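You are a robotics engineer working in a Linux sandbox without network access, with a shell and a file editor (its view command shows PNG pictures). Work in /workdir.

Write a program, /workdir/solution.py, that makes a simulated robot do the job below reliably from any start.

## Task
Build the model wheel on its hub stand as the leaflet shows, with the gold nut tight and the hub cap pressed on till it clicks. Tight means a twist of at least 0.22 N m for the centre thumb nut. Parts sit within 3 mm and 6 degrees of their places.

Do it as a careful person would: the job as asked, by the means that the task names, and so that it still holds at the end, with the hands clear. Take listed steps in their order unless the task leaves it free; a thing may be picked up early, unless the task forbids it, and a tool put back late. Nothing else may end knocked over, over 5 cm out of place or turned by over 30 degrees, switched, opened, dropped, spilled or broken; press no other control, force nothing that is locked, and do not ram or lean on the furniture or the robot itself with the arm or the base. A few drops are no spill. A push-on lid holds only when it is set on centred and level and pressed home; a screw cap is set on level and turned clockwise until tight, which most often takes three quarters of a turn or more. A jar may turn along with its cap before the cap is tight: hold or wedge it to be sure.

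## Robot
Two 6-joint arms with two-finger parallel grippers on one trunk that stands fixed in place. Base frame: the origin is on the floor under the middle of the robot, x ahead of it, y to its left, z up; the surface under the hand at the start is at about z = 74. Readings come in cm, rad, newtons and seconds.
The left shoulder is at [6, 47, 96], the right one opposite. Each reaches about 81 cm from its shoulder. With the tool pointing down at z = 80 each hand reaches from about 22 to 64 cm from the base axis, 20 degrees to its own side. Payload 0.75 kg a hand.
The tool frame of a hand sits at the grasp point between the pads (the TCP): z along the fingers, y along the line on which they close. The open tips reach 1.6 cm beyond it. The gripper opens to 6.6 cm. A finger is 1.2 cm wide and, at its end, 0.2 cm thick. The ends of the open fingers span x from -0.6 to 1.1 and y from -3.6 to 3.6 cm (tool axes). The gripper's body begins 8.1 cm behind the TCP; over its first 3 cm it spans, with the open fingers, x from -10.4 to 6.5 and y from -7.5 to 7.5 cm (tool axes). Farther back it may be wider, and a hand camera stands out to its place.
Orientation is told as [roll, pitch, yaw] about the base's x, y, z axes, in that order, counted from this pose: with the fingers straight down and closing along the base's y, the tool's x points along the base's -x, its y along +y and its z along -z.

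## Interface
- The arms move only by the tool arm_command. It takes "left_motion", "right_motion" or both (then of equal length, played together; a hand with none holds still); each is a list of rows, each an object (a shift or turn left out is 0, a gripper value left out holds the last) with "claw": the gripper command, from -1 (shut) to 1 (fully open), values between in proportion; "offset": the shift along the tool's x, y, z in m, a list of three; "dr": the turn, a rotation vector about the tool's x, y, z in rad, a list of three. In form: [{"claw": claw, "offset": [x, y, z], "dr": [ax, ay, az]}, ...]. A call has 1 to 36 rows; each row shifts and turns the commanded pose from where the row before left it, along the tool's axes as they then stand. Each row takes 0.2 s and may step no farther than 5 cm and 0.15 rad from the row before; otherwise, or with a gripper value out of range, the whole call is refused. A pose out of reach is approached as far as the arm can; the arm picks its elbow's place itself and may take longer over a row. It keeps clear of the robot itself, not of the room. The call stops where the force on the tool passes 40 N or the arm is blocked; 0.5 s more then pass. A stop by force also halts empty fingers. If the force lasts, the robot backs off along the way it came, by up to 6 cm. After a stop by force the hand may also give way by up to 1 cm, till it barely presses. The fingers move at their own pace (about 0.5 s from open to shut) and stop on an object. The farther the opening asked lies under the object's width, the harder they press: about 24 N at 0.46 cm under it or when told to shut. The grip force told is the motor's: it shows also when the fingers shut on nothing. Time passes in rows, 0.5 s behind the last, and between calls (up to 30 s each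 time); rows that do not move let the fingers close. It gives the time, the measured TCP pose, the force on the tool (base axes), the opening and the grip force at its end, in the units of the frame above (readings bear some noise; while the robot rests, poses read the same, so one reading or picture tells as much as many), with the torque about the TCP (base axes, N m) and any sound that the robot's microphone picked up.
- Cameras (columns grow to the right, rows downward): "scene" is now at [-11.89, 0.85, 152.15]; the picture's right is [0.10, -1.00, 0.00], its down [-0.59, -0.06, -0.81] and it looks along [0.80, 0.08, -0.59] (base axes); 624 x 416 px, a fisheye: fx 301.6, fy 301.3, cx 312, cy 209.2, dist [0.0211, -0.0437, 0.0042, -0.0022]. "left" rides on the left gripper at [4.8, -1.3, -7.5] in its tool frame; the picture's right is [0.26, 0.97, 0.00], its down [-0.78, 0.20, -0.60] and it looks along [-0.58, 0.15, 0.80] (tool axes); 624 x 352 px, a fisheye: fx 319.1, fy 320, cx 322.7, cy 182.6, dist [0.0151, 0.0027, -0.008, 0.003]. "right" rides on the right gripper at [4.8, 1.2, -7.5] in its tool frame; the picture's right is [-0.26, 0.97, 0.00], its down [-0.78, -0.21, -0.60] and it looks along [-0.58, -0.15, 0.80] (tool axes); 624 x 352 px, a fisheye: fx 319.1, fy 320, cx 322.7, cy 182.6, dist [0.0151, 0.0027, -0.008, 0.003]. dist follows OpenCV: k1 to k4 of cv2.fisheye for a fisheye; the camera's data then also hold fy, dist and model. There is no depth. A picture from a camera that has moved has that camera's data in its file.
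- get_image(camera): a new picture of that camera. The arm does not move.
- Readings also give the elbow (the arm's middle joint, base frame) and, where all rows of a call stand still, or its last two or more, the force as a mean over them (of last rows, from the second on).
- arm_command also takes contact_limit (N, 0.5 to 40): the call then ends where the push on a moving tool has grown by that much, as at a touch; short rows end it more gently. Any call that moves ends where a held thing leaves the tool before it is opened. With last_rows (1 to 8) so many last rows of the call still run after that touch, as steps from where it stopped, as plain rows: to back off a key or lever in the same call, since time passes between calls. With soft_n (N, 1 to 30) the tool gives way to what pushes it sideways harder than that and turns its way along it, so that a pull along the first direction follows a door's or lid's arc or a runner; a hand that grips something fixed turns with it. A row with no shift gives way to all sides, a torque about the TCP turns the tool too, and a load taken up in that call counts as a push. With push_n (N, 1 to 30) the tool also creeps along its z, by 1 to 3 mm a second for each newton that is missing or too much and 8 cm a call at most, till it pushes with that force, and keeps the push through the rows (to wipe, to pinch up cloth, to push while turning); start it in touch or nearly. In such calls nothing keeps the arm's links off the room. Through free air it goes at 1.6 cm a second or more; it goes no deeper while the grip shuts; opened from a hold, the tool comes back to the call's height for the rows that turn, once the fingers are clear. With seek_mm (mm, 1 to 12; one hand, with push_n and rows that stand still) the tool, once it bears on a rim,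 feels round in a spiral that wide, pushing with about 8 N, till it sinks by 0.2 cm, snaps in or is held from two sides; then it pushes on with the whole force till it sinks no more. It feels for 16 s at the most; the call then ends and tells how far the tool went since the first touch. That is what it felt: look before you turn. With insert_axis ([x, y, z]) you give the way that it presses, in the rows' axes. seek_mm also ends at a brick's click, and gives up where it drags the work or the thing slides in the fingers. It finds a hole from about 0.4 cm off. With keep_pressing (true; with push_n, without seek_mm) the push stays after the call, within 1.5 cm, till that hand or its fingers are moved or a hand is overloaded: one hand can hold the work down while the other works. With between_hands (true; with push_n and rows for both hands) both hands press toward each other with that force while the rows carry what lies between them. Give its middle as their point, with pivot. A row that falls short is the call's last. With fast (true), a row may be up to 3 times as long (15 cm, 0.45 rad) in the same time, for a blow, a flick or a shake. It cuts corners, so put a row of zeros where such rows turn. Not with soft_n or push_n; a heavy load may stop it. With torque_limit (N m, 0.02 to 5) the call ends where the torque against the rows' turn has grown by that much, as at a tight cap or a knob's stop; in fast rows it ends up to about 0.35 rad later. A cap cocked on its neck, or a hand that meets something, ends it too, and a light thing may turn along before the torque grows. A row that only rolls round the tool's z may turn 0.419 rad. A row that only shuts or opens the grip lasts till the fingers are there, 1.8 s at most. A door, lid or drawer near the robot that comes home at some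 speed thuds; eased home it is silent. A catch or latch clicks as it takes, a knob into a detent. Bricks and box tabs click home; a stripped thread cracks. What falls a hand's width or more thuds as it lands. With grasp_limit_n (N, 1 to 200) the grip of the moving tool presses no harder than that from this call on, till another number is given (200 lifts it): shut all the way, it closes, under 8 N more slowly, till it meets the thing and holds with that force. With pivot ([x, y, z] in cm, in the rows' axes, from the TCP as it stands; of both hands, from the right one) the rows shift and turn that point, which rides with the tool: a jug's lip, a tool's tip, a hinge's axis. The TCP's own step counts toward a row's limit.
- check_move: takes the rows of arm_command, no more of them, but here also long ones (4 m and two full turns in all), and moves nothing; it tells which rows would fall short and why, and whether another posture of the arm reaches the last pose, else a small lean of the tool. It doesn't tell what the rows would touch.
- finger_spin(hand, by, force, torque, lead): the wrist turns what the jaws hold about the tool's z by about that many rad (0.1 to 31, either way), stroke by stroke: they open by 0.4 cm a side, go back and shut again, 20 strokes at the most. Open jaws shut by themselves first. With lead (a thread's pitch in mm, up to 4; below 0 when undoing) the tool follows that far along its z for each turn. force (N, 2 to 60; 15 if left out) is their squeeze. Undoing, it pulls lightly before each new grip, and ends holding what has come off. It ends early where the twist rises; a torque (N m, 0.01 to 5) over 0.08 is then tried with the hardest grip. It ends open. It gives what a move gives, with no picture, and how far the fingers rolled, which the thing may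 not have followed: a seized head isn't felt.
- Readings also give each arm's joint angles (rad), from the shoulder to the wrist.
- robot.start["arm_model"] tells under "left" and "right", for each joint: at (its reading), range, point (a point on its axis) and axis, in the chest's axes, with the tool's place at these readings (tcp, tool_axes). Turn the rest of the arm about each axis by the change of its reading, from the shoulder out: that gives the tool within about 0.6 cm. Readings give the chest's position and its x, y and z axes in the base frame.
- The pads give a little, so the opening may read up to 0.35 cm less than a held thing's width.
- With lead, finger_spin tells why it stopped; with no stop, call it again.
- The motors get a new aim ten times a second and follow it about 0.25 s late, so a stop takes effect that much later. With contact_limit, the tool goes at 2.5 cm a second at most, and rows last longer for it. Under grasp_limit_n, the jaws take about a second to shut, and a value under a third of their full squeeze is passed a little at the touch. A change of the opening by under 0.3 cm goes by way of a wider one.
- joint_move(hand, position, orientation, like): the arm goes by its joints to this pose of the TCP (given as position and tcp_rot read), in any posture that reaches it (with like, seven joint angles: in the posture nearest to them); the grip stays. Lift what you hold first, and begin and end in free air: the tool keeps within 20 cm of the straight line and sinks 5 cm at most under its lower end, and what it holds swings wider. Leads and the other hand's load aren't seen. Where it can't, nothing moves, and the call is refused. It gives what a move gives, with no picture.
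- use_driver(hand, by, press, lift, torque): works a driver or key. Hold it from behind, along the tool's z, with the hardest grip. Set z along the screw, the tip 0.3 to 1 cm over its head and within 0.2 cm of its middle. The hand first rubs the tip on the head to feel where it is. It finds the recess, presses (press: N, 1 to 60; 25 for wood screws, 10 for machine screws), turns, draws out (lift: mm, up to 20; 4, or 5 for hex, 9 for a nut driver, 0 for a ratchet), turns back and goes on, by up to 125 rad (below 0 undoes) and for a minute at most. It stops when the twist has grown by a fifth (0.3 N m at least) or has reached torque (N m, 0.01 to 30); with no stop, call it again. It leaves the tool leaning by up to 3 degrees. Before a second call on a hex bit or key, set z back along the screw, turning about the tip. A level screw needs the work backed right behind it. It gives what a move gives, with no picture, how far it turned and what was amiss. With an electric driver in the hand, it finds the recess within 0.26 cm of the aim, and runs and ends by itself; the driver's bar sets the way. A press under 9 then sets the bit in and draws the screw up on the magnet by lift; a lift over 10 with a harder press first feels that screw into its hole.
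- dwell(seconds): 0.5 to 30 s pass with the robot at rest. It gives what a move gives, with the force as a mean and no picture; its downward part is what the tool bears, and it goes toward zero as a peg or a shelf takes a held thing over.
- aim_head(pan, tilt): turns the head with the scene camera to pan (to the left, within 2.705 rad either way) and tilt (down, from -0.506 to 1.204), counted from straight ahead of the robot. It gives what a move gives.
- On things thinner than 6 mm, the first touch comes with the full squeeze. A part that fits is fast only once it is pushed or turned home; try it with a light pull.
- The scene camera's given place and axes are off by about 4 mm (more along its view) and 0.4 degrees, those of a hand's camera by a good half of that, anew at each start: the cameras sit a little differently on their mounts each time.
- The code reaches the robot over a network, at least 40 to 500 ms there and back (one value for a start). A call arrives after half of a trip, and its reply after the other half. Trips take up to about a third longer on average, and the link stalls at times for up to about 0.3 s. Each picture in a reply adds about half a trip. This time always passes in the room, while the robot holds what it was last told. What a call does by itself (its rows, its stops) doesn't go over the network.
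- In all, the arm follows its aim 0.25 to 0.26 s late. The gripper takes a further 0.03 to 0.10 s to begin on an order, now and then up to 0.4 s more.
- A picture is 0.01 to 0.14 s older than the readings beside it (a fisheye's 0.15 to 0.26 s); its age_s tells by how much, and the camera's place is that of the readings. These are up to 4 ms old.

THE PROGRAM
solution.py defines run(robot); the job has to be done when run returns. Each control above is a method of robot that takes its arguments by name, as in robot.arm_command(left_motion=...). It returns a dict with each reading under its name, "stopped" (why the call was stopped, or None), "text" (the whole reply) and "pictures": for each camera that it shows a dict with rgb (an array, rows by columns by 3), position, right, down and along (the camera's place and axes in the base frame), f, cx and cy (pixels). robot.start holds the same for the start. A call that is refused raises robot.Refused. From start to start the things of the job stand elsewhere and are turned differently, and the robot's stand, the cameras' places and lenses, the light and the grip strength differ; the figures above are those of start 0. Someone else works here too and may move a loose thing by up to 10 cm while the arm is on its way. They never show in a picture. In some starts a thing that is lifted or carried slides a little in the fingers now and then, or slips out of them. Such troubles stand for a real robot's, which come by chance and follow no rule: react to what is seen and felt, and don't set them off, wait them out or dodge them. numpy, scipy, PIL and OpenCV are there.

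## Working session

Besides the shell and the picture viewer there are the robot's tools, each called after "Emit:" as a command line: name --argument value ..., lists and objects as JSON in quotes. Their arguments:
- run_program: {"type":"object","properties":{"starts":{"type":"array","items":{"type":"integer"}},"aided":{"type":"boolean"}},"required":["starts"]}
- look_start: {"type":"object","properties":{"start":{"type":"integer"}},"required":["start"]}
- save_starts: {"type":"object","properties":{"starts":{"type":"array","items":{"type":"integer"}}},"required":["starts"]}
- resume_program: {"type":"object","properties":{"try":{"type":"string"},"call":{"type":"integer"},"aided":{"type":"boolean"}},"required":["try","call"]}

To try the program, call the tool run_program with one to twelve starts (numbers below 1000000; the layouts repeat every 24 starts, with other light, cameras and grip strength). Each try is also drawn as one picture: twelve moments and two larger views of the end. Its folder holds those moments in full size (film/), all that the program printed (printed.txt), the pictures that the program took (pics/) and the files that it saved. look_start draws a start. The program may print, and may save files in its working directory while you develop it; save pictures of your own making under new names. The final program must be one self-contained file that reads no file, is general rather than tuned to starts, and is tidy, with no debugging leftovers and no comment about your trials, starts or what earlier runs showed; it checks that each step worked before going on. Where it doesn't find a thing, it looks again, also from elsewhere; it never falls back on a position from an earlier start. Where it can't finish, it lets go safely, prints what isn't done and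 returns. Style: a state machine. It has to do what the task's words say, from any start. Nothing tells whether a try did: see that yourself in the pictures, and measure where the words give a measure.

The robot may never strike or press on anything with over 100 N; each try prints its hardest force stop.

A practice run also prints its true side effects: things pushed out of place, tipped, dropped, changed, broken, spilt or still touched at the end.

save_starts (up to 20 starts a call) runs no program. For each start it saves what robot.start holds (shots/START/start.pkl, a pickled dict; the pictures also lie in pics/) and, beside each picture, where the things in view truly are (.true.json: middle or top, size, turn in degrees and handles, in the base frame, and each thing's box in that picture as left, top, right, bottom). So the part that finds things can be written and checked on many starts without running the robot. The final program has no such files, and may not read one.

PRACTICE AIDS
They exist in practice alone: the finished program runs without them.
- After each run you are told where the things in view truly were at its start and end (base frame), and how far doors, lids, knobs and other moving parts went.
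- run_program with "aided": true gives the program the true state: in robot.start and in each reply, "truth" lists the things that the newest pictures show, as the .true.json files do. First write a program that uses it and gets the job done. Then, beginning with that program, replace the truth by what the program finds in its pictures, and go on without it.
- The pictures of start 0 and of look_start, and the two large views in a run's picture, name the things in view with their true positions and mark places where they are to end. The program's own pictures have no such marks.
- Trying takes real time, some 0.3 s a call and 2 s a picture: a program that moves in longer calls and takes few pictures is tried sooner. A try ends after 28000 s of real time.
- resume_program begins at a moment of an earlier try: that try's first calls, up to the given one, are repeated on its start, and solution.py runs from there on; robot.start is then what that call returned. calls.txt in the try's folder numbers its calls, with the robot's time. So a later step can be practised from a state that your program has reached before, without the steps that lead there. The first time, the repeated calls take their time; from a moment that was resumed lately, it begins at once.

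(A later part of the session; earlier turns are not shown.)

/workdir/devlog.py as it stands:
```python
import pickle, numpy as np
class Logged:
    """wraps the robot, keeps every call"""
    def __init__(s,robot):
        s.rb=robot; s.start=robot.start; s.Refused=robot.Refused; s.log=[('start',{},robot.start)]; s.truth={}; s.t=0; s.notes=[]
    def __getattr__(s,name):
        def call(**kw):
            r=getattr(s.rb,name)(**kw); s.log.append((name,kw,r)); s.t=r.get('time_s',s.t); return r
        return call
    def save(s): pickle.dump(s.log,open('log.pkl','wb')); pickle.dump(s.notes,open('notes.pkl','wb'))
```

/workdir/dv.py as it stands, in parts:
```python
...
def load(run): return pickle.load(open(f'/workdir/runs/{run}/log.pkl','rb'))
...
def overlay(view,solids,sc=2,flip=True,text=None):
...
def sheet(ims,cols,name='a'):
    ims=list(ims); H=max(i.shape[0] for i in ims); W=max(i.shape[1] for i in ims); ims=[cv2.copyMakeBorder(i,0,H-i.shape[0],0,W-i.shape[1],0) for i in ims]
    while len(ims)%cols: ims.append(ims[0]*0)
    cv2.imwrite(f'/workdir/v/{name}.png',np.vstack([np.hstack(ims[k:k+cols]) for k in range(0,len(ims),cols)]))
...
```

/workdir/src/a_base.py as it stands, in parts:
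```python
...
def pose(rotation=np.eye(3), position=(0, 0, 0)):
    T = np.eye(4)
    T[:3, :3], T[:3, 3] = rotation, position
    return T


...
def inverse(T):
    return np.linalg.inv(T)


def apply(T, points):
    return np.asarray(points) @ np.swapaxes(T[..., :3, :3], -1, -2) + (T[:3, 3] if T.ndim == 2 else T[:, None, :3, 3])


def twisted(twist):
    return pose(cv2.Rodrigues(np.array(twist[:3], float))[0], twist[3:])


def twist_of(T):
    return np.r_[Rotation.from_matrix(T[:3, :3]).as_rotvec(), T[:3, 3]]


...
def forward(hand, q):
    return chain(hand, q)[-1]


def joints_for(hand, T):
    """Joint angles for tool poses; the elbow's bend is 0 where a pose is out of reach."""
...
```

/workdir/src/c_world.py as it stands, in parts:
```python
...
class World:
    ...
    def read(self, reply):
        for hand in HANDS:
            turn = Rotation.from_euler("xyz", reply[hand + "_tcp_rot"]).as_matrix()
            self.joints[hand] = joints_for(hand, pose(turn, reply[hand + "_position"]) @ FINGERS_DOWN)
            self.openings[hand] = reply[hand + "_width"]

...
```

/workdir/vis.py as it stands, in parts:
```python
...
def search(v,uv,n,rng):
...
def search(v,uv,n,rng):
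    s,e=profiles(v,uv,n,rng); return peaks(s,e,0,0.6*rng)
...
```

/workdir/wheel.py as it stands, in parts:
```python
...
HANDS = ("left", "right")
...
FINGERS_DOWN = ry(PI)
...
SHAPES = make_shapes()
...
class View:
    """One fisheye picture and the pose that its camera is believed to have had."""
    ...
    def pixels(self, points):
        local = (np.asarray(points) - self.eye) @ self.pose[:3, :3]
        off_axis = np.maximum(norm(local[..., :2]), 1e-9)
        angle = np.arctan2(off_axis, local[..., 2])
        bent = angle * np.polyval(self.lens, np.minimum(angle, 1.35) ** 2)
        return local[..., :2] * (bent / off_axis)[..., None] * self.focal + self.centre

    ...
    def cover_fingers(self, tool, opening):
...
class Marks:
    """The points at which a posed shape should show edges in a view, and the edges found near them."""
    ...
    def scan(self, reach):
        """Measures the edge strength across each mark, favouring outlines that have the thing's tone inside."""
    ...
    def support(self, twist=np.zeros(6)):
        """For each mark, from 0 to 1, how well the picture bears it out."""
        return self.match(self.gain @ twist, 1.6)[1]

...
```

View /workdir/runs/009_start8/film.png

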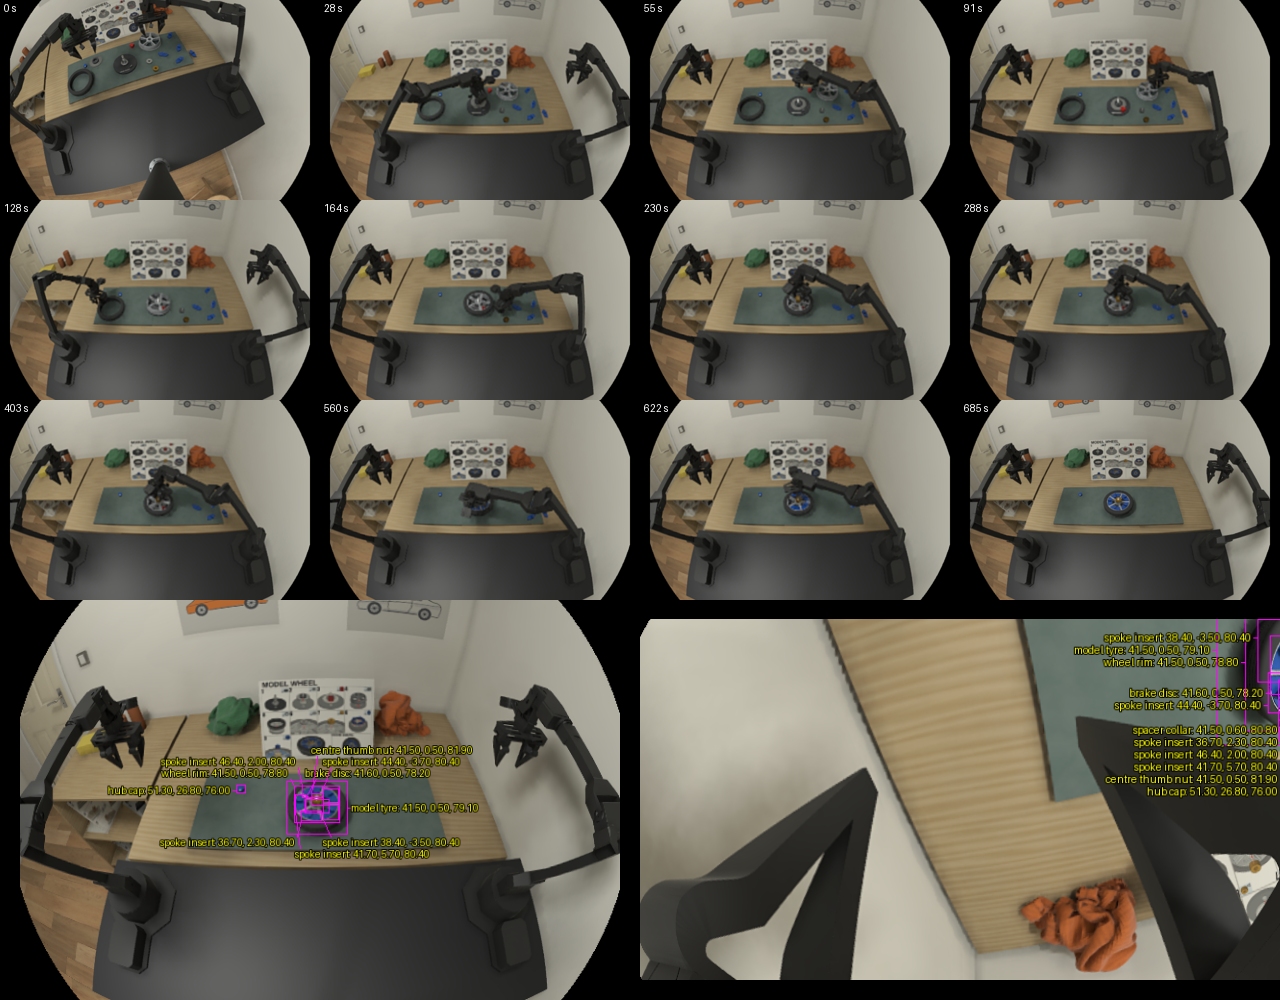

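```bash
cd /workdir
cat > u4.py <<'E'
from dv import *
def rd(r,h): return pose(Rotation.from_euler('xyz',r[h+'_tcp_rot']).as_matrix(),r[h+'_position'])@FINGERS_DOWN
def series(run):
    L=load(run); C={h:rd(L[0][2],h) for h in HANDS}; last={h:joints_for(h,C[h]) for h in HANDS}; out=[]
    for i,(n,k,r) in enumerate(L):
        if n!='arm_command': continue
        for h in HANDS:
            if h+'_motion' not in k: continue
            cs=[C[h]]
            for row in k[h+'_motion']: cs.append(cs[-1]@twisted(np.r_[row.get('dr',[0,0,0]),100*np.array(row.get('offset',[0,0,0]))]))
            C[h]=cs[-1]; q=joints_for(h,rd(r,h)); reset='measured one' in r['text']
            if reset: C[h]=rd(r,h)
            else: out.append((i,h,joints_for(h,np.array(cs)),last[h],q,np.array(r[h+'_force']),r[h+'_width']))
            last[h]=q
    return out
if __name__=='__main__':
    np.set_printoptions(precision=1)
    for i,h,c,q0,q,F,w in series(sys.argv[1]):
        if int(sys.argv[2])<=i<=int(sys.argv[3]): print(i,h[0],len(c)-1,'dc',(1000*(c[-1]-c[0])).round().astype(int),'dq',(1000*(q-q0)).round().astype(int),'lag',1000*(c[-1]-q),F)
E
python u4.py 009_start8 5 52; python u4.py 009_start8 274 312
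```

```text
5 l 12 dc [-582  846 -452   10 -403  -62] dq [-591  832 -443   13 -392  -73] lag [ 0.8  4.6 -6.2  7.2 -6.5  0. ] [-8.  5.  0.]
7 l 6 dc [  29  179  -58   33 -246   46] dq [  25  176  -53   33 -247   49] lag [  4.2   7.8 -11.2   8.2  -4.8  -2.7] [-8.7  5.2  2.1]
9 l 5 dc [ -1  47 -14   0 -30  -5] dq [  0  49 -16  -2 -30   0] lag [ 2.4  5.7 -8.8  9.6 -4.8 -7.9] [-7.1  5.2  1.5]
10 l 6 dc [ -2  31  -6   2 -25  -3] dq [  0  34 -10   0 -24   1] lag [  0.4   3.2  -4.7  10.9  -5.7 -11.8] [-7.2  5.1  1.5]
11 l 1 dc [0 0 0 0 0 0] dq [  0   5 -10   1   5  -7] lag [  0.6  -1.6   5.3  10.2 -11.1  -5.3] [-7.6  6.2  0.8]
12 l 12 dc [-369   76 -473  -24  399  167] dq [-372   78 -473  -13  404  158] lag [  3.5  -4.    5.6  -1.1 -16.3   3.6] [-9.5 11.7 -1.1]
14 l 6 dc [ 12  21  68  -9 -77  12] dq [ 11  20  53  -2 -80   9] lag [  5.2  -3.3  21.1  -8.  -13.7   6.7] [ 1.5 -2.6  2.4]
16 l 5 dc [-10   2  27  -8 -25   7] dq [ -5   2  27 -15 -24   9] lag [ -0.4  -3.   21.1  -1.1 -14.4   5.5] [ 1.5 -2.   2.7]
18 l 5 dc [  0   6   5  10 -11  -4] dq [  0   5   8   7 -14  -2] lag [ -0.1  -2.1  17.9   1.9 -11.3   3.2] [ 1.6 -2.3  1.2]
19 l 5 dc [  1   5   5   0 -10   1] dq [ 0  6  4  1 -7  0] lag [  0.4  -2.2  18.8   1.2 -15.    4. ] [-1.   2.   0.9]
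20 l 5 dc [  1   6   4  -1 -10   1] dq [  0   4   7  -1 -13   2] lag [  0.6  -0.1  15.9   1.  -12.3   2.7] [ 1.1 -1.2  2.3]
21 l 5 dc [  0   6   2   0 -10  -1] dq [ 0  9  2  0 -7  0] lag [  0.2  -3.4  16.1   1.1 -15.7   1.1] [-1.5  2.3  0.9]
22 l 4 dc [ -1   6   6   0 -10   0] dq [ -1   7   7   1 -14  -2] lag [  0.6  -4.3  15.7  -0.1 -11.9   2.7] [-4.5  5.5  0.5]
23 l 4 dc [  1   6  -2  -1 -10   1] dq [ 0  6  0 -2 -4  1] lag [  1.7  -4.4  13.9   0.3 -17.3   2.1] [-7.3  9.9 -0.1]
24 l 4 dc [ 1  6  8  0 -9  0] dq [  0   3   5   1 -16  -1] lag [  2.2  -1.   16.6  -0.2 -11.2   2.5] [ 1.3 -1.5  2.1]
25 l 5 dc [ 0  7 -1 -1 -9  0] dq [ 0  2  0  0 -2  0] lag [  2.6   3.7  15.9  -0.9 -18.8   2.9] [-7.4 10.9  5.7]
26 l 5 dc [ 1  5  5 -1 -7  1] dq [ 0 -1  2 -1 -6  0] lag [  2.8   9.6  19.1  -0.8 -20.3   2.9] [-1.1  0.1 13.8]
28 l 2 dc [  0 -29  -4   1   8   1] dq [0 0 1 0 0 0] lag [  3.3 -18.7  14.1  -0.2 -12.5   4.5] [-3.7  4.3 -2.3]
29 l 1 dc [0 0 0 0 0 0] dq [ 0  0 -2  0  3  1] lag [  3.3 -19.1  15.8  -0.4 -15.7   3.5] [-3.   3.5 -1.5]
30 l 6 dc [  1 -83  15   1  61   0] dq [  2 -65  10  -1  55   3] lag [  3.1 -37.7  20.8   1.2  -9.1   1.3] [ 6.3 -8.5 -2.8]
31 l 6 dc [ -25 -124   59   18  225  -33] dq [ -20 -163   66   18  223  -29] lag [-2.3  1.8 13.8  1.3 -6.6 -2.8] [0.2 0.3 3. ]
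33 l 16 dc [  929 -1024   800    -3   218  -126] dq [  932 -1015   813   -16   208  -119] lag [ -4.9  -7.2   1.2  14.6   3.7 -10.6] [ 5.9 -1.1  2.4]
34 r 15 dc [ 614 1169 -960  248 -309  302] dq [ 621 1161 -968  236 -292  314] lag [ -1.1  -0.3  10.4   4.7 -15.5  -3. ] [-10.2  -6.7   0.2]
36 r 8 dc [ 260   49  -52 -486  -32  874] dq [ 258   48  -47 -477  -47  866] lag [ 0.6  1.   5.4 -4.5 -0.9  5.3] [-1.9 -2.1  1.1]
38 r 12 dc [ -208   -56   207   297  -318 -1402] dq [ -206   -27   206   293  -318 -1396] lag [ -1.4 -27.3   6.6  -0.3  -0.8  -0.7] [ 9.3  7.9 -3.3]
40 r 5 dc [ 12  94 -62   3 -11  -1] dq [  8  62 -54   2  -6  -1] lag [ 3.1  4.6 -1.8  0.4 -6.7 -0.8] [-8.5 -8.1  1.8]
41 r 6 dc [ -1  41 -31   1 -15   1] dq [  1  44 -41  -1  -2   1] lag [  1.9   1.6   8.2   1.7 -19.8  -0.1] [-9.4 -6.7  2.7]
42 r 1 dc [0 0 0 0 0 0] dq [ 0  3 -4  1 -3  0] lag [  1.8  -1.2  12.3   0.7 -17.2   0.3] [-9.6 -7.9  2.7]
43 r 11 dc [ 322 -325  530 -190 -175  673] dq [ 321 -336  534 -192 -178  675] lag [  2.6   9.5   8.    3.4 -13.5  -1.6] [0.7 0.7 3.1]
45 r 5 dc [  3  21 -31  -7  20   5] dq [  4  24 -18 -12   6  11] lag [ 1.8  6.7 -4.6  8.9  0.6 -7.5] [-4.5 -8.3  1.7]
47 r 4 dc [ -8   5   1  13   1 -10] dq [ -4   4  -1  16   4 -17] lag [-2.1  7.6 -3.   5.3 -3.1 -0.4] [-5.3 -6.7  0.8]
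48 r 5 dc [  2   8  13  -4 -13   5] dq [ -1   8   0  -2 -14   1] lag [ 0.9  7.4  9.7  3.5 -2.5  3.5] [2.5 1.9 1.9]
49 r 5 dc [  3   8   2  -1 -10   2] dq [ 0  7  1 -2 -8  6] lag [ 3.3  8.8 10.   4.4 -4.7 -0.4] [2.3 1.6 2.3]
50 r 5 dc [  0   8   1  -1 -10   2] dq [  0   7   1  -3 -10   5] lag [ 3.1  9.9  9.9  6.4 -4.1 -3.9] [1.6 1.2 7. ]
51 r 5 dc [ 0  5  1 -1 -5  1] dq [ 0  0  0 -1 -2  1] lag [ 2.8 14.2 10.5  7.1 -7.2 -4.2] [-0.9 -1.3  8.4]
274 r 22 dc [  246   116    34  -562  -150 -2013] dq [  238    73    47  -548  -162 -2039] lag [  3.1 -30.1  71.6 -26.5 -30.1  35.4] [ 0.7 -0.1  2.2]
276 r 5 dc [ -5  32  12  -3 -48  -4] dq [  0  31  15  -3 -50  -6] lag [ -2.2 -28.6  68.  -26.4 -28.8  37.5] [-0.6  0.1  1.9]
277 r 6 dc [ -4  28   1   1 -31   3] dq [ -3  26   2  -3 -33   3] lag [ -3.9 -26.2  66.8 -22.3 -26.2  37.8] [ 0.8 -0.2  3.4]
278 r 1 dc [0 0 0 0 0 0] dq [0 4 0 0 1 0] lag [ -4.2 -30.1  66.3 -22.3 -26.8  37.5] [ 0.8 -0.5  1.3]
279 r 16 dc [ 702   76 -368   24  299  632] dq [ 695   33 -291    0  273  636] lag [  2.6  13.2 -10.1   1.9  -0.4  33.4] [-6.1 -9.2  1. ]
281 r 5 dc [-11  24 -28   9  17  -3] dq [ -9  21 -23   9   5  -3] lag [  1.1  16.5 -15.4   1.4  12.1  33.5] [-6.4 -8.7  0. ]
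283 r 5 dc [ 11   7   4  -2 -10   2] dq [ 5  7 -5 -1 -1  2] lag [ 7.2 15.8 -7.3  0.4  2.9 33.3] [-1.5 -2.9  1.8]
284 r 5 dc [  0   5  16   0 -11   0] dq [  4   2  12   0 -18   4] lag [ 3.  19.6 -3.2  0.2  9.8 28.9] [1.3 1.8 7.2]
285 r 5 dc [ -6   5   5  -1 -11  -3] dq [-1  2 -3  1  3  1] lag [-2.3 23.2  5.  -1.6 -4.  25. ] [-8.  -9.1  9.7]
287 r 2 dc [  7 -27  -8   0  10   8] dq [ 0 -1  2  0 -1  0] lag [ 5.1 -2.4 -4.5 -1.5  6.4 32.8] [5.9 9.8 2.3]
289 r 5 dc [ -5  48 -50  -3  38 -23] dq [  0  27 -50   0  49  -2] lag [ -5.9  20.9  -0.   -3.2 -10.3 -20.2] [-10.4 -11.7  10.3]
290 r 6 dc [  0   6  15   0 -12   0] dq [ 1  0  1 -2 -3 -1] lag [ -6.3  26.4  13.9  -1.1 -19.5 -19.3] [-4.2 -6.3 17.4]
292 r 2 dc [  6 -31  -6   2  14  20] dq [ 0 -1  1  0  0  4] lag [ 0.1 -3.3  6.6  0.7 -5.2 -2.9] [-1.8 -2.4  1.5]
293 r 1 dc [0 0 0 0 0 0] dq [ 0  0  0 -1  0  0] lag [ 0.4 -3.4  6.7  1.8 -5.3 -2.9] [-1.1 -1.   0. ]
294 r 6 dc [ -1 -52 -58  -2  92   3] dq [ -1 -33 -45   0  83   0] lag [  0.  -23.   -6.5  -0.    3.8   0.3] [ 0.7  1.  -4.5]
295 r 5 dc [  21 -255  259   -3  -11 -107] dq [  19 -260  250   -4   -8 -101] lag [  2.5 -18.2   2.2   0.9   0.8  -5.1] [ 7.2 10.1 -0.5]
297 r 8 dc [-316 -138  348  -38   52  -37] dq [-314 -141  344  -30   47  -46] lag [  0.5 -15.6   6.7  -7.    5.8   3.3] [ 6.7  4.8 -2.6]
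299 r 8 dc [-388  118  -29  390   63 -774] dq [-387   99  -15  393   66 -775] lag [ -0.5   3.5  -7.1 -10.2   2.4   4.9] [-6.2 -2.3  0.3]
301 r 16 dc [ 271  -42  170 -236 -472 1881] dq [ 268  -22  156 -238 -465 1879] lag [  1.7 -16.2   6.7  -8.5  -4.1   6.9] [ 6.8  4.4 -3.9]
303 r 5 dc [  7  70  19  12 -64  -3] dq [  4  45  19  15 -65  -9] lag [  4.5   8.6   6.8 -12.2  -3.   12.3] [0.9 0.1 2.4]
304 r 6 dc [  7  28   9  -4 -38   4] dq [  7  28   7   1 -37   5] lag [  4.1   8.    8.6 -17.2  -4.4  11.4] [2.  0.4 3.2]
305 r 1 dc [0 0 0 0 0 0] dq [ 1  0  0 -4  0  3] lag [  3.3   7.5   8.8 -13.7  -4.5   8.3] [1.6 0.9 4. ]
306 r 30 dc [  540   368  -956  -256   489 -2708] dq [  542   369  -944  -272   485 -2702] lag [ 1.3  6.5 -3.6  2.6 -0.2  2. ] [ -5.7 -10.7  -0.6]
308 r 4 dc [  5  33 -55 -20  39  20] dq [  3  35 -61 -19  42  17] lag [ 3.5  4.1  2.4  1.3 -3.4  5.8] [ -7.  -12.4  -0.9]
310 r 5 dc [ 11  -6  43 -22 -33  15] dq [ 12  -1  35 -24 -36  15] lag [ 2.6 -1.   9.6  2.4 -1.1  5.9] [ 5.7 12.1  6.5]
311 r 4 dc [ -2   2   6   0 -11   2] dq [ 1 -3  6 -2 -7  2] lag [ 0.2  3.4  9.   4.5 -4.9  6.3] [4.1 6.  4.6]
312 r 5 dc [ -3   8   6   2 -10   2] dq [ 0  1  2 -2 -8  4] lag [-2.9 11.  12.3  7.6 -7.7  4.2] [-4.2 -6.   8. ]
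```

```bash
cd /workdir; cat > u5.py <<'E'
from u4 import *
import re
rows=[]
for run in sys.argv[1:]:
    S=series(run); L=load(run)
    txt={int(l.split()[0]):l for l in open(f'runs/{run}/dev.txt') if l[:1].isdigit()}
    for a,b in zip(S,S[1:]):
        i,h,c,q0,q,F,w=b
        if a[1]!=h or len(c)<4 or len(c)>9 or abs(c[-1]-c[0]).max()>.15: continue
        t=txt.get(i,'')
        m=re.search(r'goal (\S+) at \[([^\]]*)\]',t)
        if m and (float(m.group(2).split()[2])-float(m.group(1))>0.2 or float(m.group(1))<.3): continue
        if 'turned' in t or 'relax' in t or len(a[2])<3: continue
        pc=a[2]; prev=pc[-1]-pc[max(0,len(pc)-4)]
        rows.append((i,1000*prev,1000*(c[-1]-c[0]),1000*(q-q0),1000*(a[4]-a[3]),q))
print(len(rows))
for j,n in enumerate(['waist','lift','bend','roll','pitch','spin']):
    D=np.array([(r[1][j],r[2][j],r[3][j]) for r in rows]); d=D[:,1]-D[:,2]; out=n
    for tag,m in (('same',D[:,0]*D[:,1]>0),('rev',D[:,0]*D[:,1]<0)):
        for lo,hi in ((1.5,5),(5,12),(12,30),(30,200)):
            k=m&(abs(D[:,1])>=lo)&(abs(D[:,1])<hi)&(abs(D[:,0])>1.5)
            if k.sum()>1: x=(d*np.sign(D[:,1]))[k]; out+=' | %s%d n%d %.1f±%.1f'%(tag,hi,k.sum(),x.mean(),x.std())
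    k=abs(D[:,1])<1.5; print(out,'| zero n%d ±%.1f'%(k.sum(),d[k].std()))
E
python u5.py 009_start8 009_start18 009_start23; python - <<'E'
from u4 import *
L=load('009_start8'); np.set_printoptions(precision=1)
for i in list(range(16,30)):
    n,k,r=L[i]
    if n=='arm_command':
        a=np.array(r['left_joint angles'])[[0,1,3,4,5,6]]*[-1,1,1,-1,1,-1]+[0,KINK,-KINK,0,0,0]; print(i,1000*(a-joints_for('left',rd(r,'left'))),r['left_joint angles'])
print(L[20][2]['text'])
E
```

```text
101
waist | same5 n11 0.5±2.1 | same12 n5 -0.1±1.5 | same30 n2 -1.9±1.8 | rev5 n8 3.5±1.4 | rev12 n21 4.3±1.9 | rev30 n7 3.6±2.4 | zero n31 ±0.8
lift | same5 n9 -1.2±2.6 | same12 n23 0.0±2.3 | same30 n15 2.1±6.7 | same200 n30 0.5±3.0 | rev12 n2 5.4±0.4 | rev200 n15 34.0±4.7 | zero n3 ±5.9
bend | same5 n10 -3.0±5.0 | same12 n21 -2.3±3.7 | same30 n9 0.1±2.5 | same200 n4 1.0±9.1 | rev5 n6 3.4±3.0 | rev12 n6 7.9±8.2 | rev30 n19 11.3±7.4 | rev200 n14 14.5±5.6 | zero n6 ±4.0
roll | same5 n9 0.4±2.3 | same12 n11 -0.8±6.3 | same30 n4 1.6±1.8 | same200 n5 1.4±4.0 | rev5 n7 2.6±2.8 | rev12 n6 4.3±4.2 | rev30 n2 -1.4±2.2 | zero n40 ±1.5
pitch | same5 n2 -1.9±0.9 | same12 n23 -1.6±5.2 | same30 n11 -2.1±6.2 | same200 n34 0.5±3.7 | rev5 n4 7.2±4.9 | rev12 n8 7.7±5.8 | rev30 n7 9.5±5.5 | rev200 n5 4.0±5.7 | zero n5 ±2.8
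spin | same5 n21 -0.1±2.9 | same12 n11 -1.1±6.6 | same30 n7 1.3±5.9 | same200 n4 -0.0±6.1 | rev5 n10 2.1±3.1 | rev12 n9 3.8±4.7 | rev30 n8 1.9±6.4 | zero n23 ±2.2
16 [ 0.   1.8 -2.7  0.1  2.   1.9] [0.923, 0.913, 0.0, 0.88, -0.009, 1.239, -0.159]
18 [ 0.2  2.2 -3.1 -0.2  2.1  1.6] [0.923, 0.918, 0.0, 0.888, -0.016, 1.225, -0.157]
19 [ 0.1  0.6 -0.1 -0.7 -0.3  1.8] [0.923, 0.922, 0.0, 0.895, -0.016, 1.216, -0.157]
20 [-0.2  2.1 -1.4 -0.2  0.6 -0.5] [0.923, 0.927, 0.0, 0.901, -0.016, 1.204, -0.157]
21 [-0.5 -0.1 -1.9  0.2  2.2 -0.9] [0.923, 0.934, 0.0, 0.902, -0.016, 1.199, -0.157]
22 [ 0.5  0.   2.6 -1.1 -0.2  0.8] [0.923, 0.941, 0.0, 0.913, -0.016, 1.183, -0.157]
23 [ 0.1  0.7 -1.7  0.7  1.  -0.2] [0.923, 0.948, 0.0, 0.909, -0.016, 1.18, -0.157]
24 [-0.1  0.6 -3.   0.7  2.6  0.3] [0.923, 0.951, 0.0, 0.913, -0.017, 1.166, -0.157]
25 [-0.   2.8 -2.9  0.7  2.3  0.4] [0.923, 0.955, 0.0, 0.913, -0.017, 1.164, -0.157]
26 [-0.4  1.4 -3.1  1.4  2.9 -0.1] [0.923, 0.953, 0.0, 0.915, -0.017, 1.159, -0.157]
28 [-0.2  1.9 -3.6  0.4  3.   0.1] [0.923, 0.953, 0.0, 0.915, -0.016, 1.159, -0.157]
29 [-0.2  1.4 -1.9  0.2  1.7 -0.9] [0.923, 0.953, 0.0, 0.915, -0.016, 1.161, -0.157]
time_s: 30.0
left_position: [41.72, 0.32, 81.84]
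left_tcp_rot: [0.033, -0.107, -1.087]
left_force: [1.1, -1.2, 2.3]
left_wrist_torque: [0.09, 0.18, 0.05]
left_width: 4.72
left_finger_force: 32.1
left_joint angles: [0.923, 0.927, 0.0, 0.901, -0.016, 1.204, -0.157]
left_elbow: [22.6, 24.99, 109.31]
right_position: [32.87, -47.01, 107.88]
right_tcp_rot: [0.009, 0.012, 0.0]
right_force: [3.0, 0.3, 0.7]
right_wrist_torque: [-0.03, 0.0, -0.03]
right_width: 6.6
right_finger_force: 0.0
right_joint angles: [-0.007, -0.288, 0.0, 1.812, 0.009, 1.632, -0.007]
right_elbow: [3.19, -47.01, 126.49]
left joints allow a turn about the tool's z of: [2.793, -3.142]
chest position: [-0.01, 0.01, 95.99]
chest axes: [[1.0, 0.0, 0.0], [0.0, 1.0, 0.0], [0.0, 0.0, 1.0]]
head pan, tilt: [0.0, 0.901]
```

```bash
cd /workdir; python - <<'E'
from u4 import *
L=load('009_start8'); np.set_printoptions(precision=4)
R=[r for n,k,r in L[140:260] if n=='arm_command']
for key in ('left_position','left_tcp_rot','left_joint angles'): a=np.array([r[key] for r in R]); print(key,a.std(0),a[:4].tolist())
def jj(r,h): s=-1 if h=='left' else 1; return np.array(r[h+'_joint angles'])[[0,1,3,4,5,6]]*[s,1,1,s,1,s]+[0,KINK,-KINK,0,0,0]
D=[];P=[]
for i,(n,k,r) in enumerate(L):
    if n=='arm_command':
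        h='left' if 'left_motion' in k else 'right'
        d=twist_of(inverse(rd(r,h))@forward(h,jj(r,h))); D.append(d)
        if L[i+1][0]=='get_image' and L[i+1][1]['camera']==h:
            told=View(h,L[i+1][2]['pictures'][h],None).told
            if h=='right': P.append(np.r_[twist_of(inverse(rd(r,h))@told),twist_of(inverse(forward(h,jj(r,h)))@told)])
print('joints vs pose',np.mean(D,0),np.std(D,0)); P=np.array(P); print('cam vs pose',P[:,:6].std(0),'cam vs joints',P[:,6:].std(0)); print(L[6][2]['pictures']['left']['right'].tolist(),L[6][2]['pictures']['left']['position'].tolist())
E
```

```text
left_position [0.0071 0.     0.0097] [[32.71, 47.41, 108.01], [32.71, 47.41, 108.01], [32.71, 47.41, 108.01], [32.71, 47.41, 108.01]]
left_tcp_rot [0.     0.0013 0.    ] [[0.014, 0.016, -0.014], [0.014, 0.016, -0.014], [0.014, 0.016, -0.014], [0.014, 0.016, -0.014]]
left_joint angles [0.     0.0004 0.     0.0012 0.     0.0007 0.    ] [[-0.003, -0.291, 0.0, 1.812, -0.016, 1.639, -0.019], [-0.003, -0.291, 0.0, 1.812, -0.016, 1.639, -0.019], [-0.003, -0.291, 0.0, 1.812, -0.016, 1.639, -0.019], [-0.003, -0.291, 0.0, 1.812, -0.016, 1.639, -0.019]]
joints vs pose [ 0.      0.0009 -0.0005  0.0046 -0.007  -0.0032] [0.0011 0.001  0.0012 0.0315 0.0311 0.0397]
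cam vs pose [0.0011 0.0013 0.0009 0.032  0.0349 0.0191] cam vs joints [0.0015 0.0013 0.0012 0.038  0.0467 0.0386]
[0.2585, 0.966, 0.0085] [42.15, 21.43, 96.11]
```

```bash
cd /workdir; python - <<'E'
s=open('u4.py').read()
s=s.replace("def series","def jj(r,h): s=-1 if h=='left' else 1; return np.array(r[h+'_joint angles'])[[0,1,3,4,5,6]]*[s,1,1,s,1,s]+[0,KINK,-KINK,0,0,0]\ndef series")
s=s.replace("q=joints_for(h,rd(r,h)); reset","q=jj(r,h); reset")
open('u4.py','w').write(s)
E
python u5.py 009_start8 009_start18 009_start23; python u4.py 009_start23 7 30;  python u4.py 009_start8 335 345
```

```text
101
waist | same5 n11 0.5±2.2 | same12 n5 -1.0±1.2 | same30 n2 -0.9±2.4 | rev5 n8 3.3±1.8 | rev12 n21 4.2±1.7 | rev30 n7 3.2±2.1 | zero n31 ±1.0
lift | same5 n9 -1.7±2.7 | same12 n23 0.3±2.0 | same30 n15 2.1±7.0 | same200 n30 0.5±2.7 | rev12 n2 6.1±0.3 | rev200 n15 34.2±5.7 | zero n3 ±5.1
bend | same5 n10 -3.2±4.3 | same12 n21 -2.4±4.1 | same30 n9 0.1±2.6 | same200 n4 1.5±7.5 | rev5 n6 1.5±2.6 | rev12 n6 7.1±9.4 | rev30 n19 11.2±7.9 | rev200 n14 15.3±6.0 | zero n6 ±3.4
roll | same5 n9 -0.1±2.1 | same12 n11 -0.6±6.2 | same30 n4 1.7±2.5 | same200 n5 1.5±3.0 | rev5 n7 3.1±2.2 | rev12 n6 4.3±4.0 | rev30 n2 -1.1±2.2 | zero n40 ±1.7
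pitch | same5 n2 -1.0±0.5 | same12 n23 -0.8±5.4 | same30 n11 -2.8±6.3 | same200 n34 0.7±3.9 | rev5 n4 6.7±4.9 | rev12 n8 7.1±7.1 | rev30 n7 9.2±5.7 | rev200 n5 5.8±5.8 | zero n5 ±2.9
spin | same5 n21 0.2±2.4 | same12 n11 -0.7±5.7 | same30 n7 1.4±4.9 | same200 n4 1.0±4.9 | rev5 n10 2.4±2.4 | rev12 n9 4.1±4.8 | rev30 n8 2.5±6.1 | zero n23 ±2.3
7 l 6 dc [  35  181  -63   13 -230    7] dq [  33  187  -77   10 -220    9] lag [  1.6   1.2   4.2  11.6 -12.7  -9. ] [-6.   3.6  2.3]
9 l 5 dc [-11  38  10   3 -44  -8] dq [ -7  33   5   0 -47  -7] lag [-2.6  5.8  8.9 14.1 -9.5 -9.7] [-0.3  1.4  2.5]
10 l 6 dc [  4  37 -15   3 -21   7] dq [  0  37  -3   9 -25   0] lag [ 1.7  5.3 -3.3  7.9 -5.6 -3. ] [-6.4  3.9  2.1]
11 l 1 dc [0 0 0 0 0 0] dq [ 0  3 -7  2  2 -2] lag [ 1.7  2.3  3.7  5.9 -7.6 -1. ] [-5.7  2.2  1.7]
12 l 12 dc [-368   60 -447  -34  385  169] dq [-370   68 -458  -27  400  162] lag [  3.8  -5.6  14.6  -0.7 -22.4   5.6] [-7.7  9.1 -0.3]
14 l 6 dc [  12   12   90    4 -107    1] dq [  12   12   79    2 -107    5] lag [  3.8  -6.   25.8   1.1 -22.3   1.4] [-1.7  0.3  2.8]
16 l 5 dc [-12   8   6  -4 -17   2] dq [ -7   6  19   2 -29   0] lag [ -1.5  -3.6  12.7  -5.1 -10.5   3.8] [-0.8 -0.4  1.7]
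18 l 4 dc [ 0  6 -2  6 -3 -5] dq [-2  7  2  0 -4  0] lag [ 0.7 -4.6  8.8  0.6 -9.  -0.8] [-7.2 10.8 -1. ]
19 l 4 dc [  0   6  -1   0 -10  -1] dq [  0   3   2   0 -10   0] lag [ 0.8 -1.9  6.   1.  -9.2 -1.9] [-0.5  0.3  0.3]
20 l 5 dc [  1   6  10   0 -10   0] dq [ 2  2  3 -2 -7  0] lag [ -0.3   2.   12.5   2.9 -12.3  -1.8] [0.3 0.4 1.3]
21 l 5 dc [  0   6   4   0 -10   0] dq [ 0  9  2  2 -9  0] lag [ -0.7  -1.   14.3   0.9 -13.1  -1.7] [ 0.4 -0.3  1.7]
22 l 5 dc [  0   6   3   0 -10   0] dq [ -2   3   5   2 -12   0] lag [  1.    2.2  12.8  -1.2 -10.8  -1.6] [ 0.7 -0.6  1.3]
23 l 5 dc [  1   6   3  -2 -10   0] dq [ 0  9  2  1 -6  0] lag [  2.3  -0.4  13.9  -3.7 -14.4  -1.5] [0.4 2.  2. ]
24 l 5 dc [ 1  7  3 -2 -9  0] dq [  0   5   5   0 -10   0] lag [  3.8   1.2  11.7  -5.3 -13.8  -1.4] [-1.1  0.3  2.2]
25 l 5 dc [ 1  7  2  0 -9  0] dq [ 0  3  2 -1 -7  0] lag [  4.4   5.   12.2  -4.4 -16.   -1.3] [-1.5  1.8  5.4]
26 l 5 dc [ 2  5  2  0 -7  1] dq [ 2  0  0 -2  0  0] lag [  4.3  10.3  13.8  -2.4 -23.1   0.2] [-5.1  8.8  9.1]
28 l 2 dc [ -2 -26 -12   0  15   0] dq [ 0  0  0 -2  0 -1] lag [  2.3 -15.3   2.3  -0.9  -8.    1.5] [ 2.8 -5.1 -1.9]
29 l 1 dc [0 0 0 0 0 0] dq [0 0 0 5 0 0] lag [  2.3 -15.3   2.3  -5.9  -8.    1.5] [ 0.3  0.4 -0.9]
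30 l 6 dc [  1 -87  23   4  57  -1] dq [  0 -73  14   0  52   0] lag [  3.  -29.2  10.8  -1.5  -3.    0.9] [  6.3 -10.   -3.1]
336 r 4 dc [  9 -43  40  -9 -30   6] dq [ 11  -3  19  -9 -21   0] lag [  0.1 -31.   19.3  -3.4 -13.5   1.1] [11.9 13.5 -2.4]
338 r 5 dc [ -9  35  12  13 -13  -4] dq [ -6   0  21  12 -21  -2] lag [-2.9  4.4  9.8 -2.3 -5.9 -1.1] [-5.  -5.1  1.3]
339 r 4 dc [  2   4   6  -2 -11  -1] dq [ 0  1  3  0 -5  2] lag [ -1.1   7.8  13.1  -4.4 -11.9  -4.4] [-1.1 -1.9  2.9]
340 r 5 dc [  3   5   6  -1 -11   0] dq [ 0  2  2 -1 -4  2] lag [  2.2  10.4  17.6  -4.3 -18.7  -6.6] [-5.5 -7.2  7.1]
341 r 6 dc [  0   5   6   1 -11   0] dq [  0   7   9  -2 -12  -7] lag [  2.2   8.3  14.2  -1.6 -17.3   0.5] [-7.9 -9.8  4.9]
342 r 5 dc [  0   5   5   2 -10   3] dq [  0  -3   9   2 -10   0] lag [  2.2  16.4  10.4  -2.  -17.7   3.5] [ 2.6  2.7 13.8]
344 r 2 dc [ -5 -35  10   0   1  -6] dq [ 0 -2  0  0  0  0] lag [ -3.2 -16.5  20.5  -1.6 -16.9  -2.2] [5.  5.3 0.6]
345 r 1 dc [0 0 0 0 0 0] dq [ 0  0 10  0 -9  0] lag [ -3.2 -16.5  10.5  -1.6  -7.9  -2.2] [ 9.9 11.6  0.2]
```

```bash
cd /workdir; cat >> dv.py <<'E'
def noted(run):
    L=load(run); out={}
    for i,c,P,white,_,tool,op,B in pickle.load(open(f'/workdir/runs/{run}/notes.pkl','rb')):
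        v=View(c,L[i][2]['pictures'][c],white); v.pose=P
        if tool is not None: v.cover_fingers(tool,op)
        v.B=B; v.tool=tool; v.truth=L[i][2].get('truth'); out[i]=v
    return out
def show(run,ids,sc=1.5,cols=2,marks=True,name='a'):
    V=noted(run); sheet([overlay(V[i],[(SHAPES[k],T) for k,T,_,_ in V[i].B.values()] if marks else [],sc,text=str(i)) for i in ids],cols,name)
E
python -c "
from dv import *
V=noted('009_start8')
sheet([overlay(V[i],[(SHAPES[k],T) for k,T,_,_ in V[i].B.values()] if m else [],1.5,text=str(i)) for i,m in ((61,0),(66,0),(102,0),(137,1))],2)"
```

```text
(no output)
```

View /workdir/v/a.png

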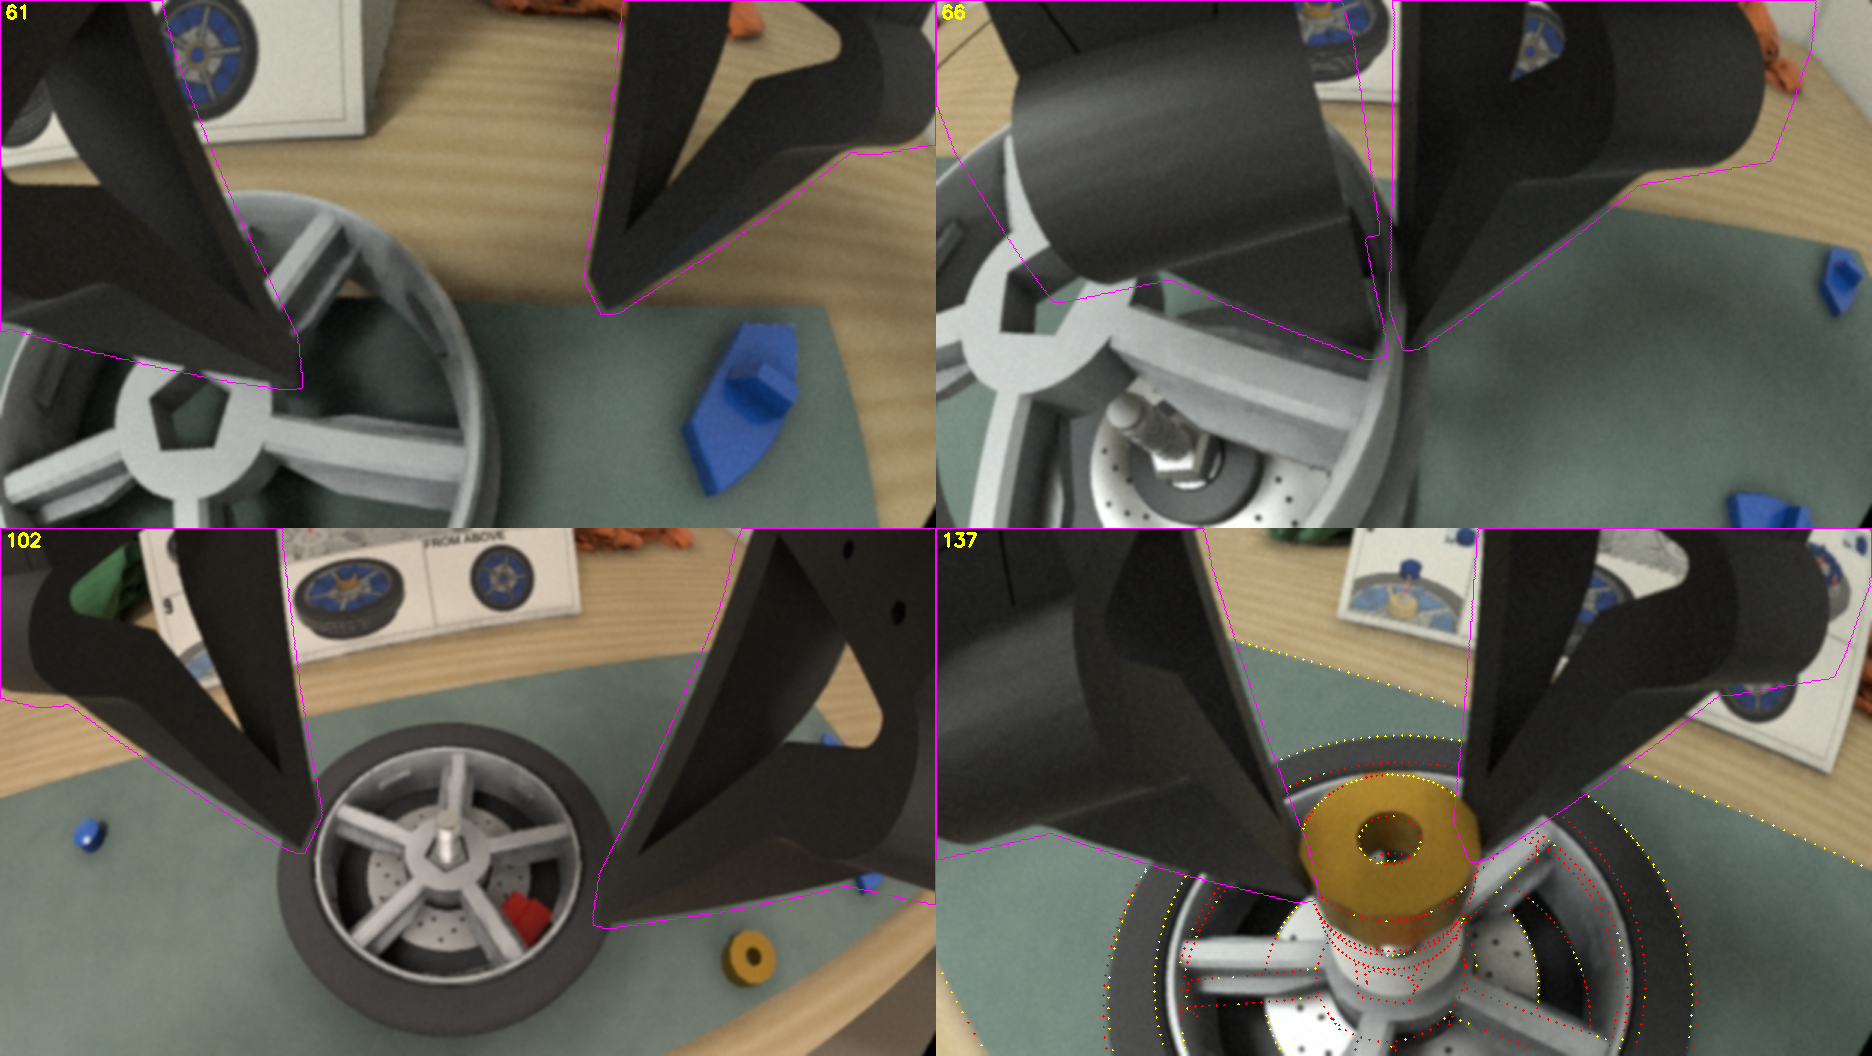

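```bash
cd /workdir; cat >> dv.py <<'E'
def crop(v,solids,point,half=80,sc=3,text=None,gamma=0.7):
    img=v.image; v.image=np.clip((img/255)**gamma*255,0,255); vv=v.image; v.image=img
    im=cv2.resize(vv[:,:,::-1].astype(np.uint8),None,fx=sc,fy=sc,interpolation=cv2.INTER_CUBIC)
    for k,(sh,T) in enumerate(solids):
        m=Marks(v,sh,T,[s for j,s in enumerate(solids) if j!=k],spacing=5)
        if not len(m): continue
        for p,s in zip((m.pixels+.5)*sc-.5,m.scan(3).support()): cv2.circle(im,(int(p[0]*16),int(p[1]*16)),14,(0,255,0) if s>0.4 else (0,0,255),-1,shift=4)
    c=((v.pixels(point)+.5)*sc).astype(int); H=half*sc; im=cv2.copyMakeBorder(im,H,H,H,H,0); c=np.clip(c,0,v.size*sc); im=im[c[1]:c[1]+2*H,c[0]:c[0]+2*H]
    if v.camera!='scene': im=im[::-1,::-1].copy()
    if text: cv2.putText(im,text,(5,18),0,0.6,(0,255,255),2)
    return im
E
python -c "
from dv import *
V=noted('009_start8'); ims=[]
for i,n in ((17,'disc'),(46,'caliper'),(114,'spacer'),(139,'nut'),(282,'insert0'),(309,'insert1'),(132,'nut'),(107,'spacer')):
    v=V[i]; k,T,s,_=v.B[n]; ims.append(crop(v,[(SHAPES[k],T)],apply(T,SHAPES[k].middle),78,3,'%s %.2f'%(n,s)))
sheet(ims,4)"
```

```text
(no output)
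```

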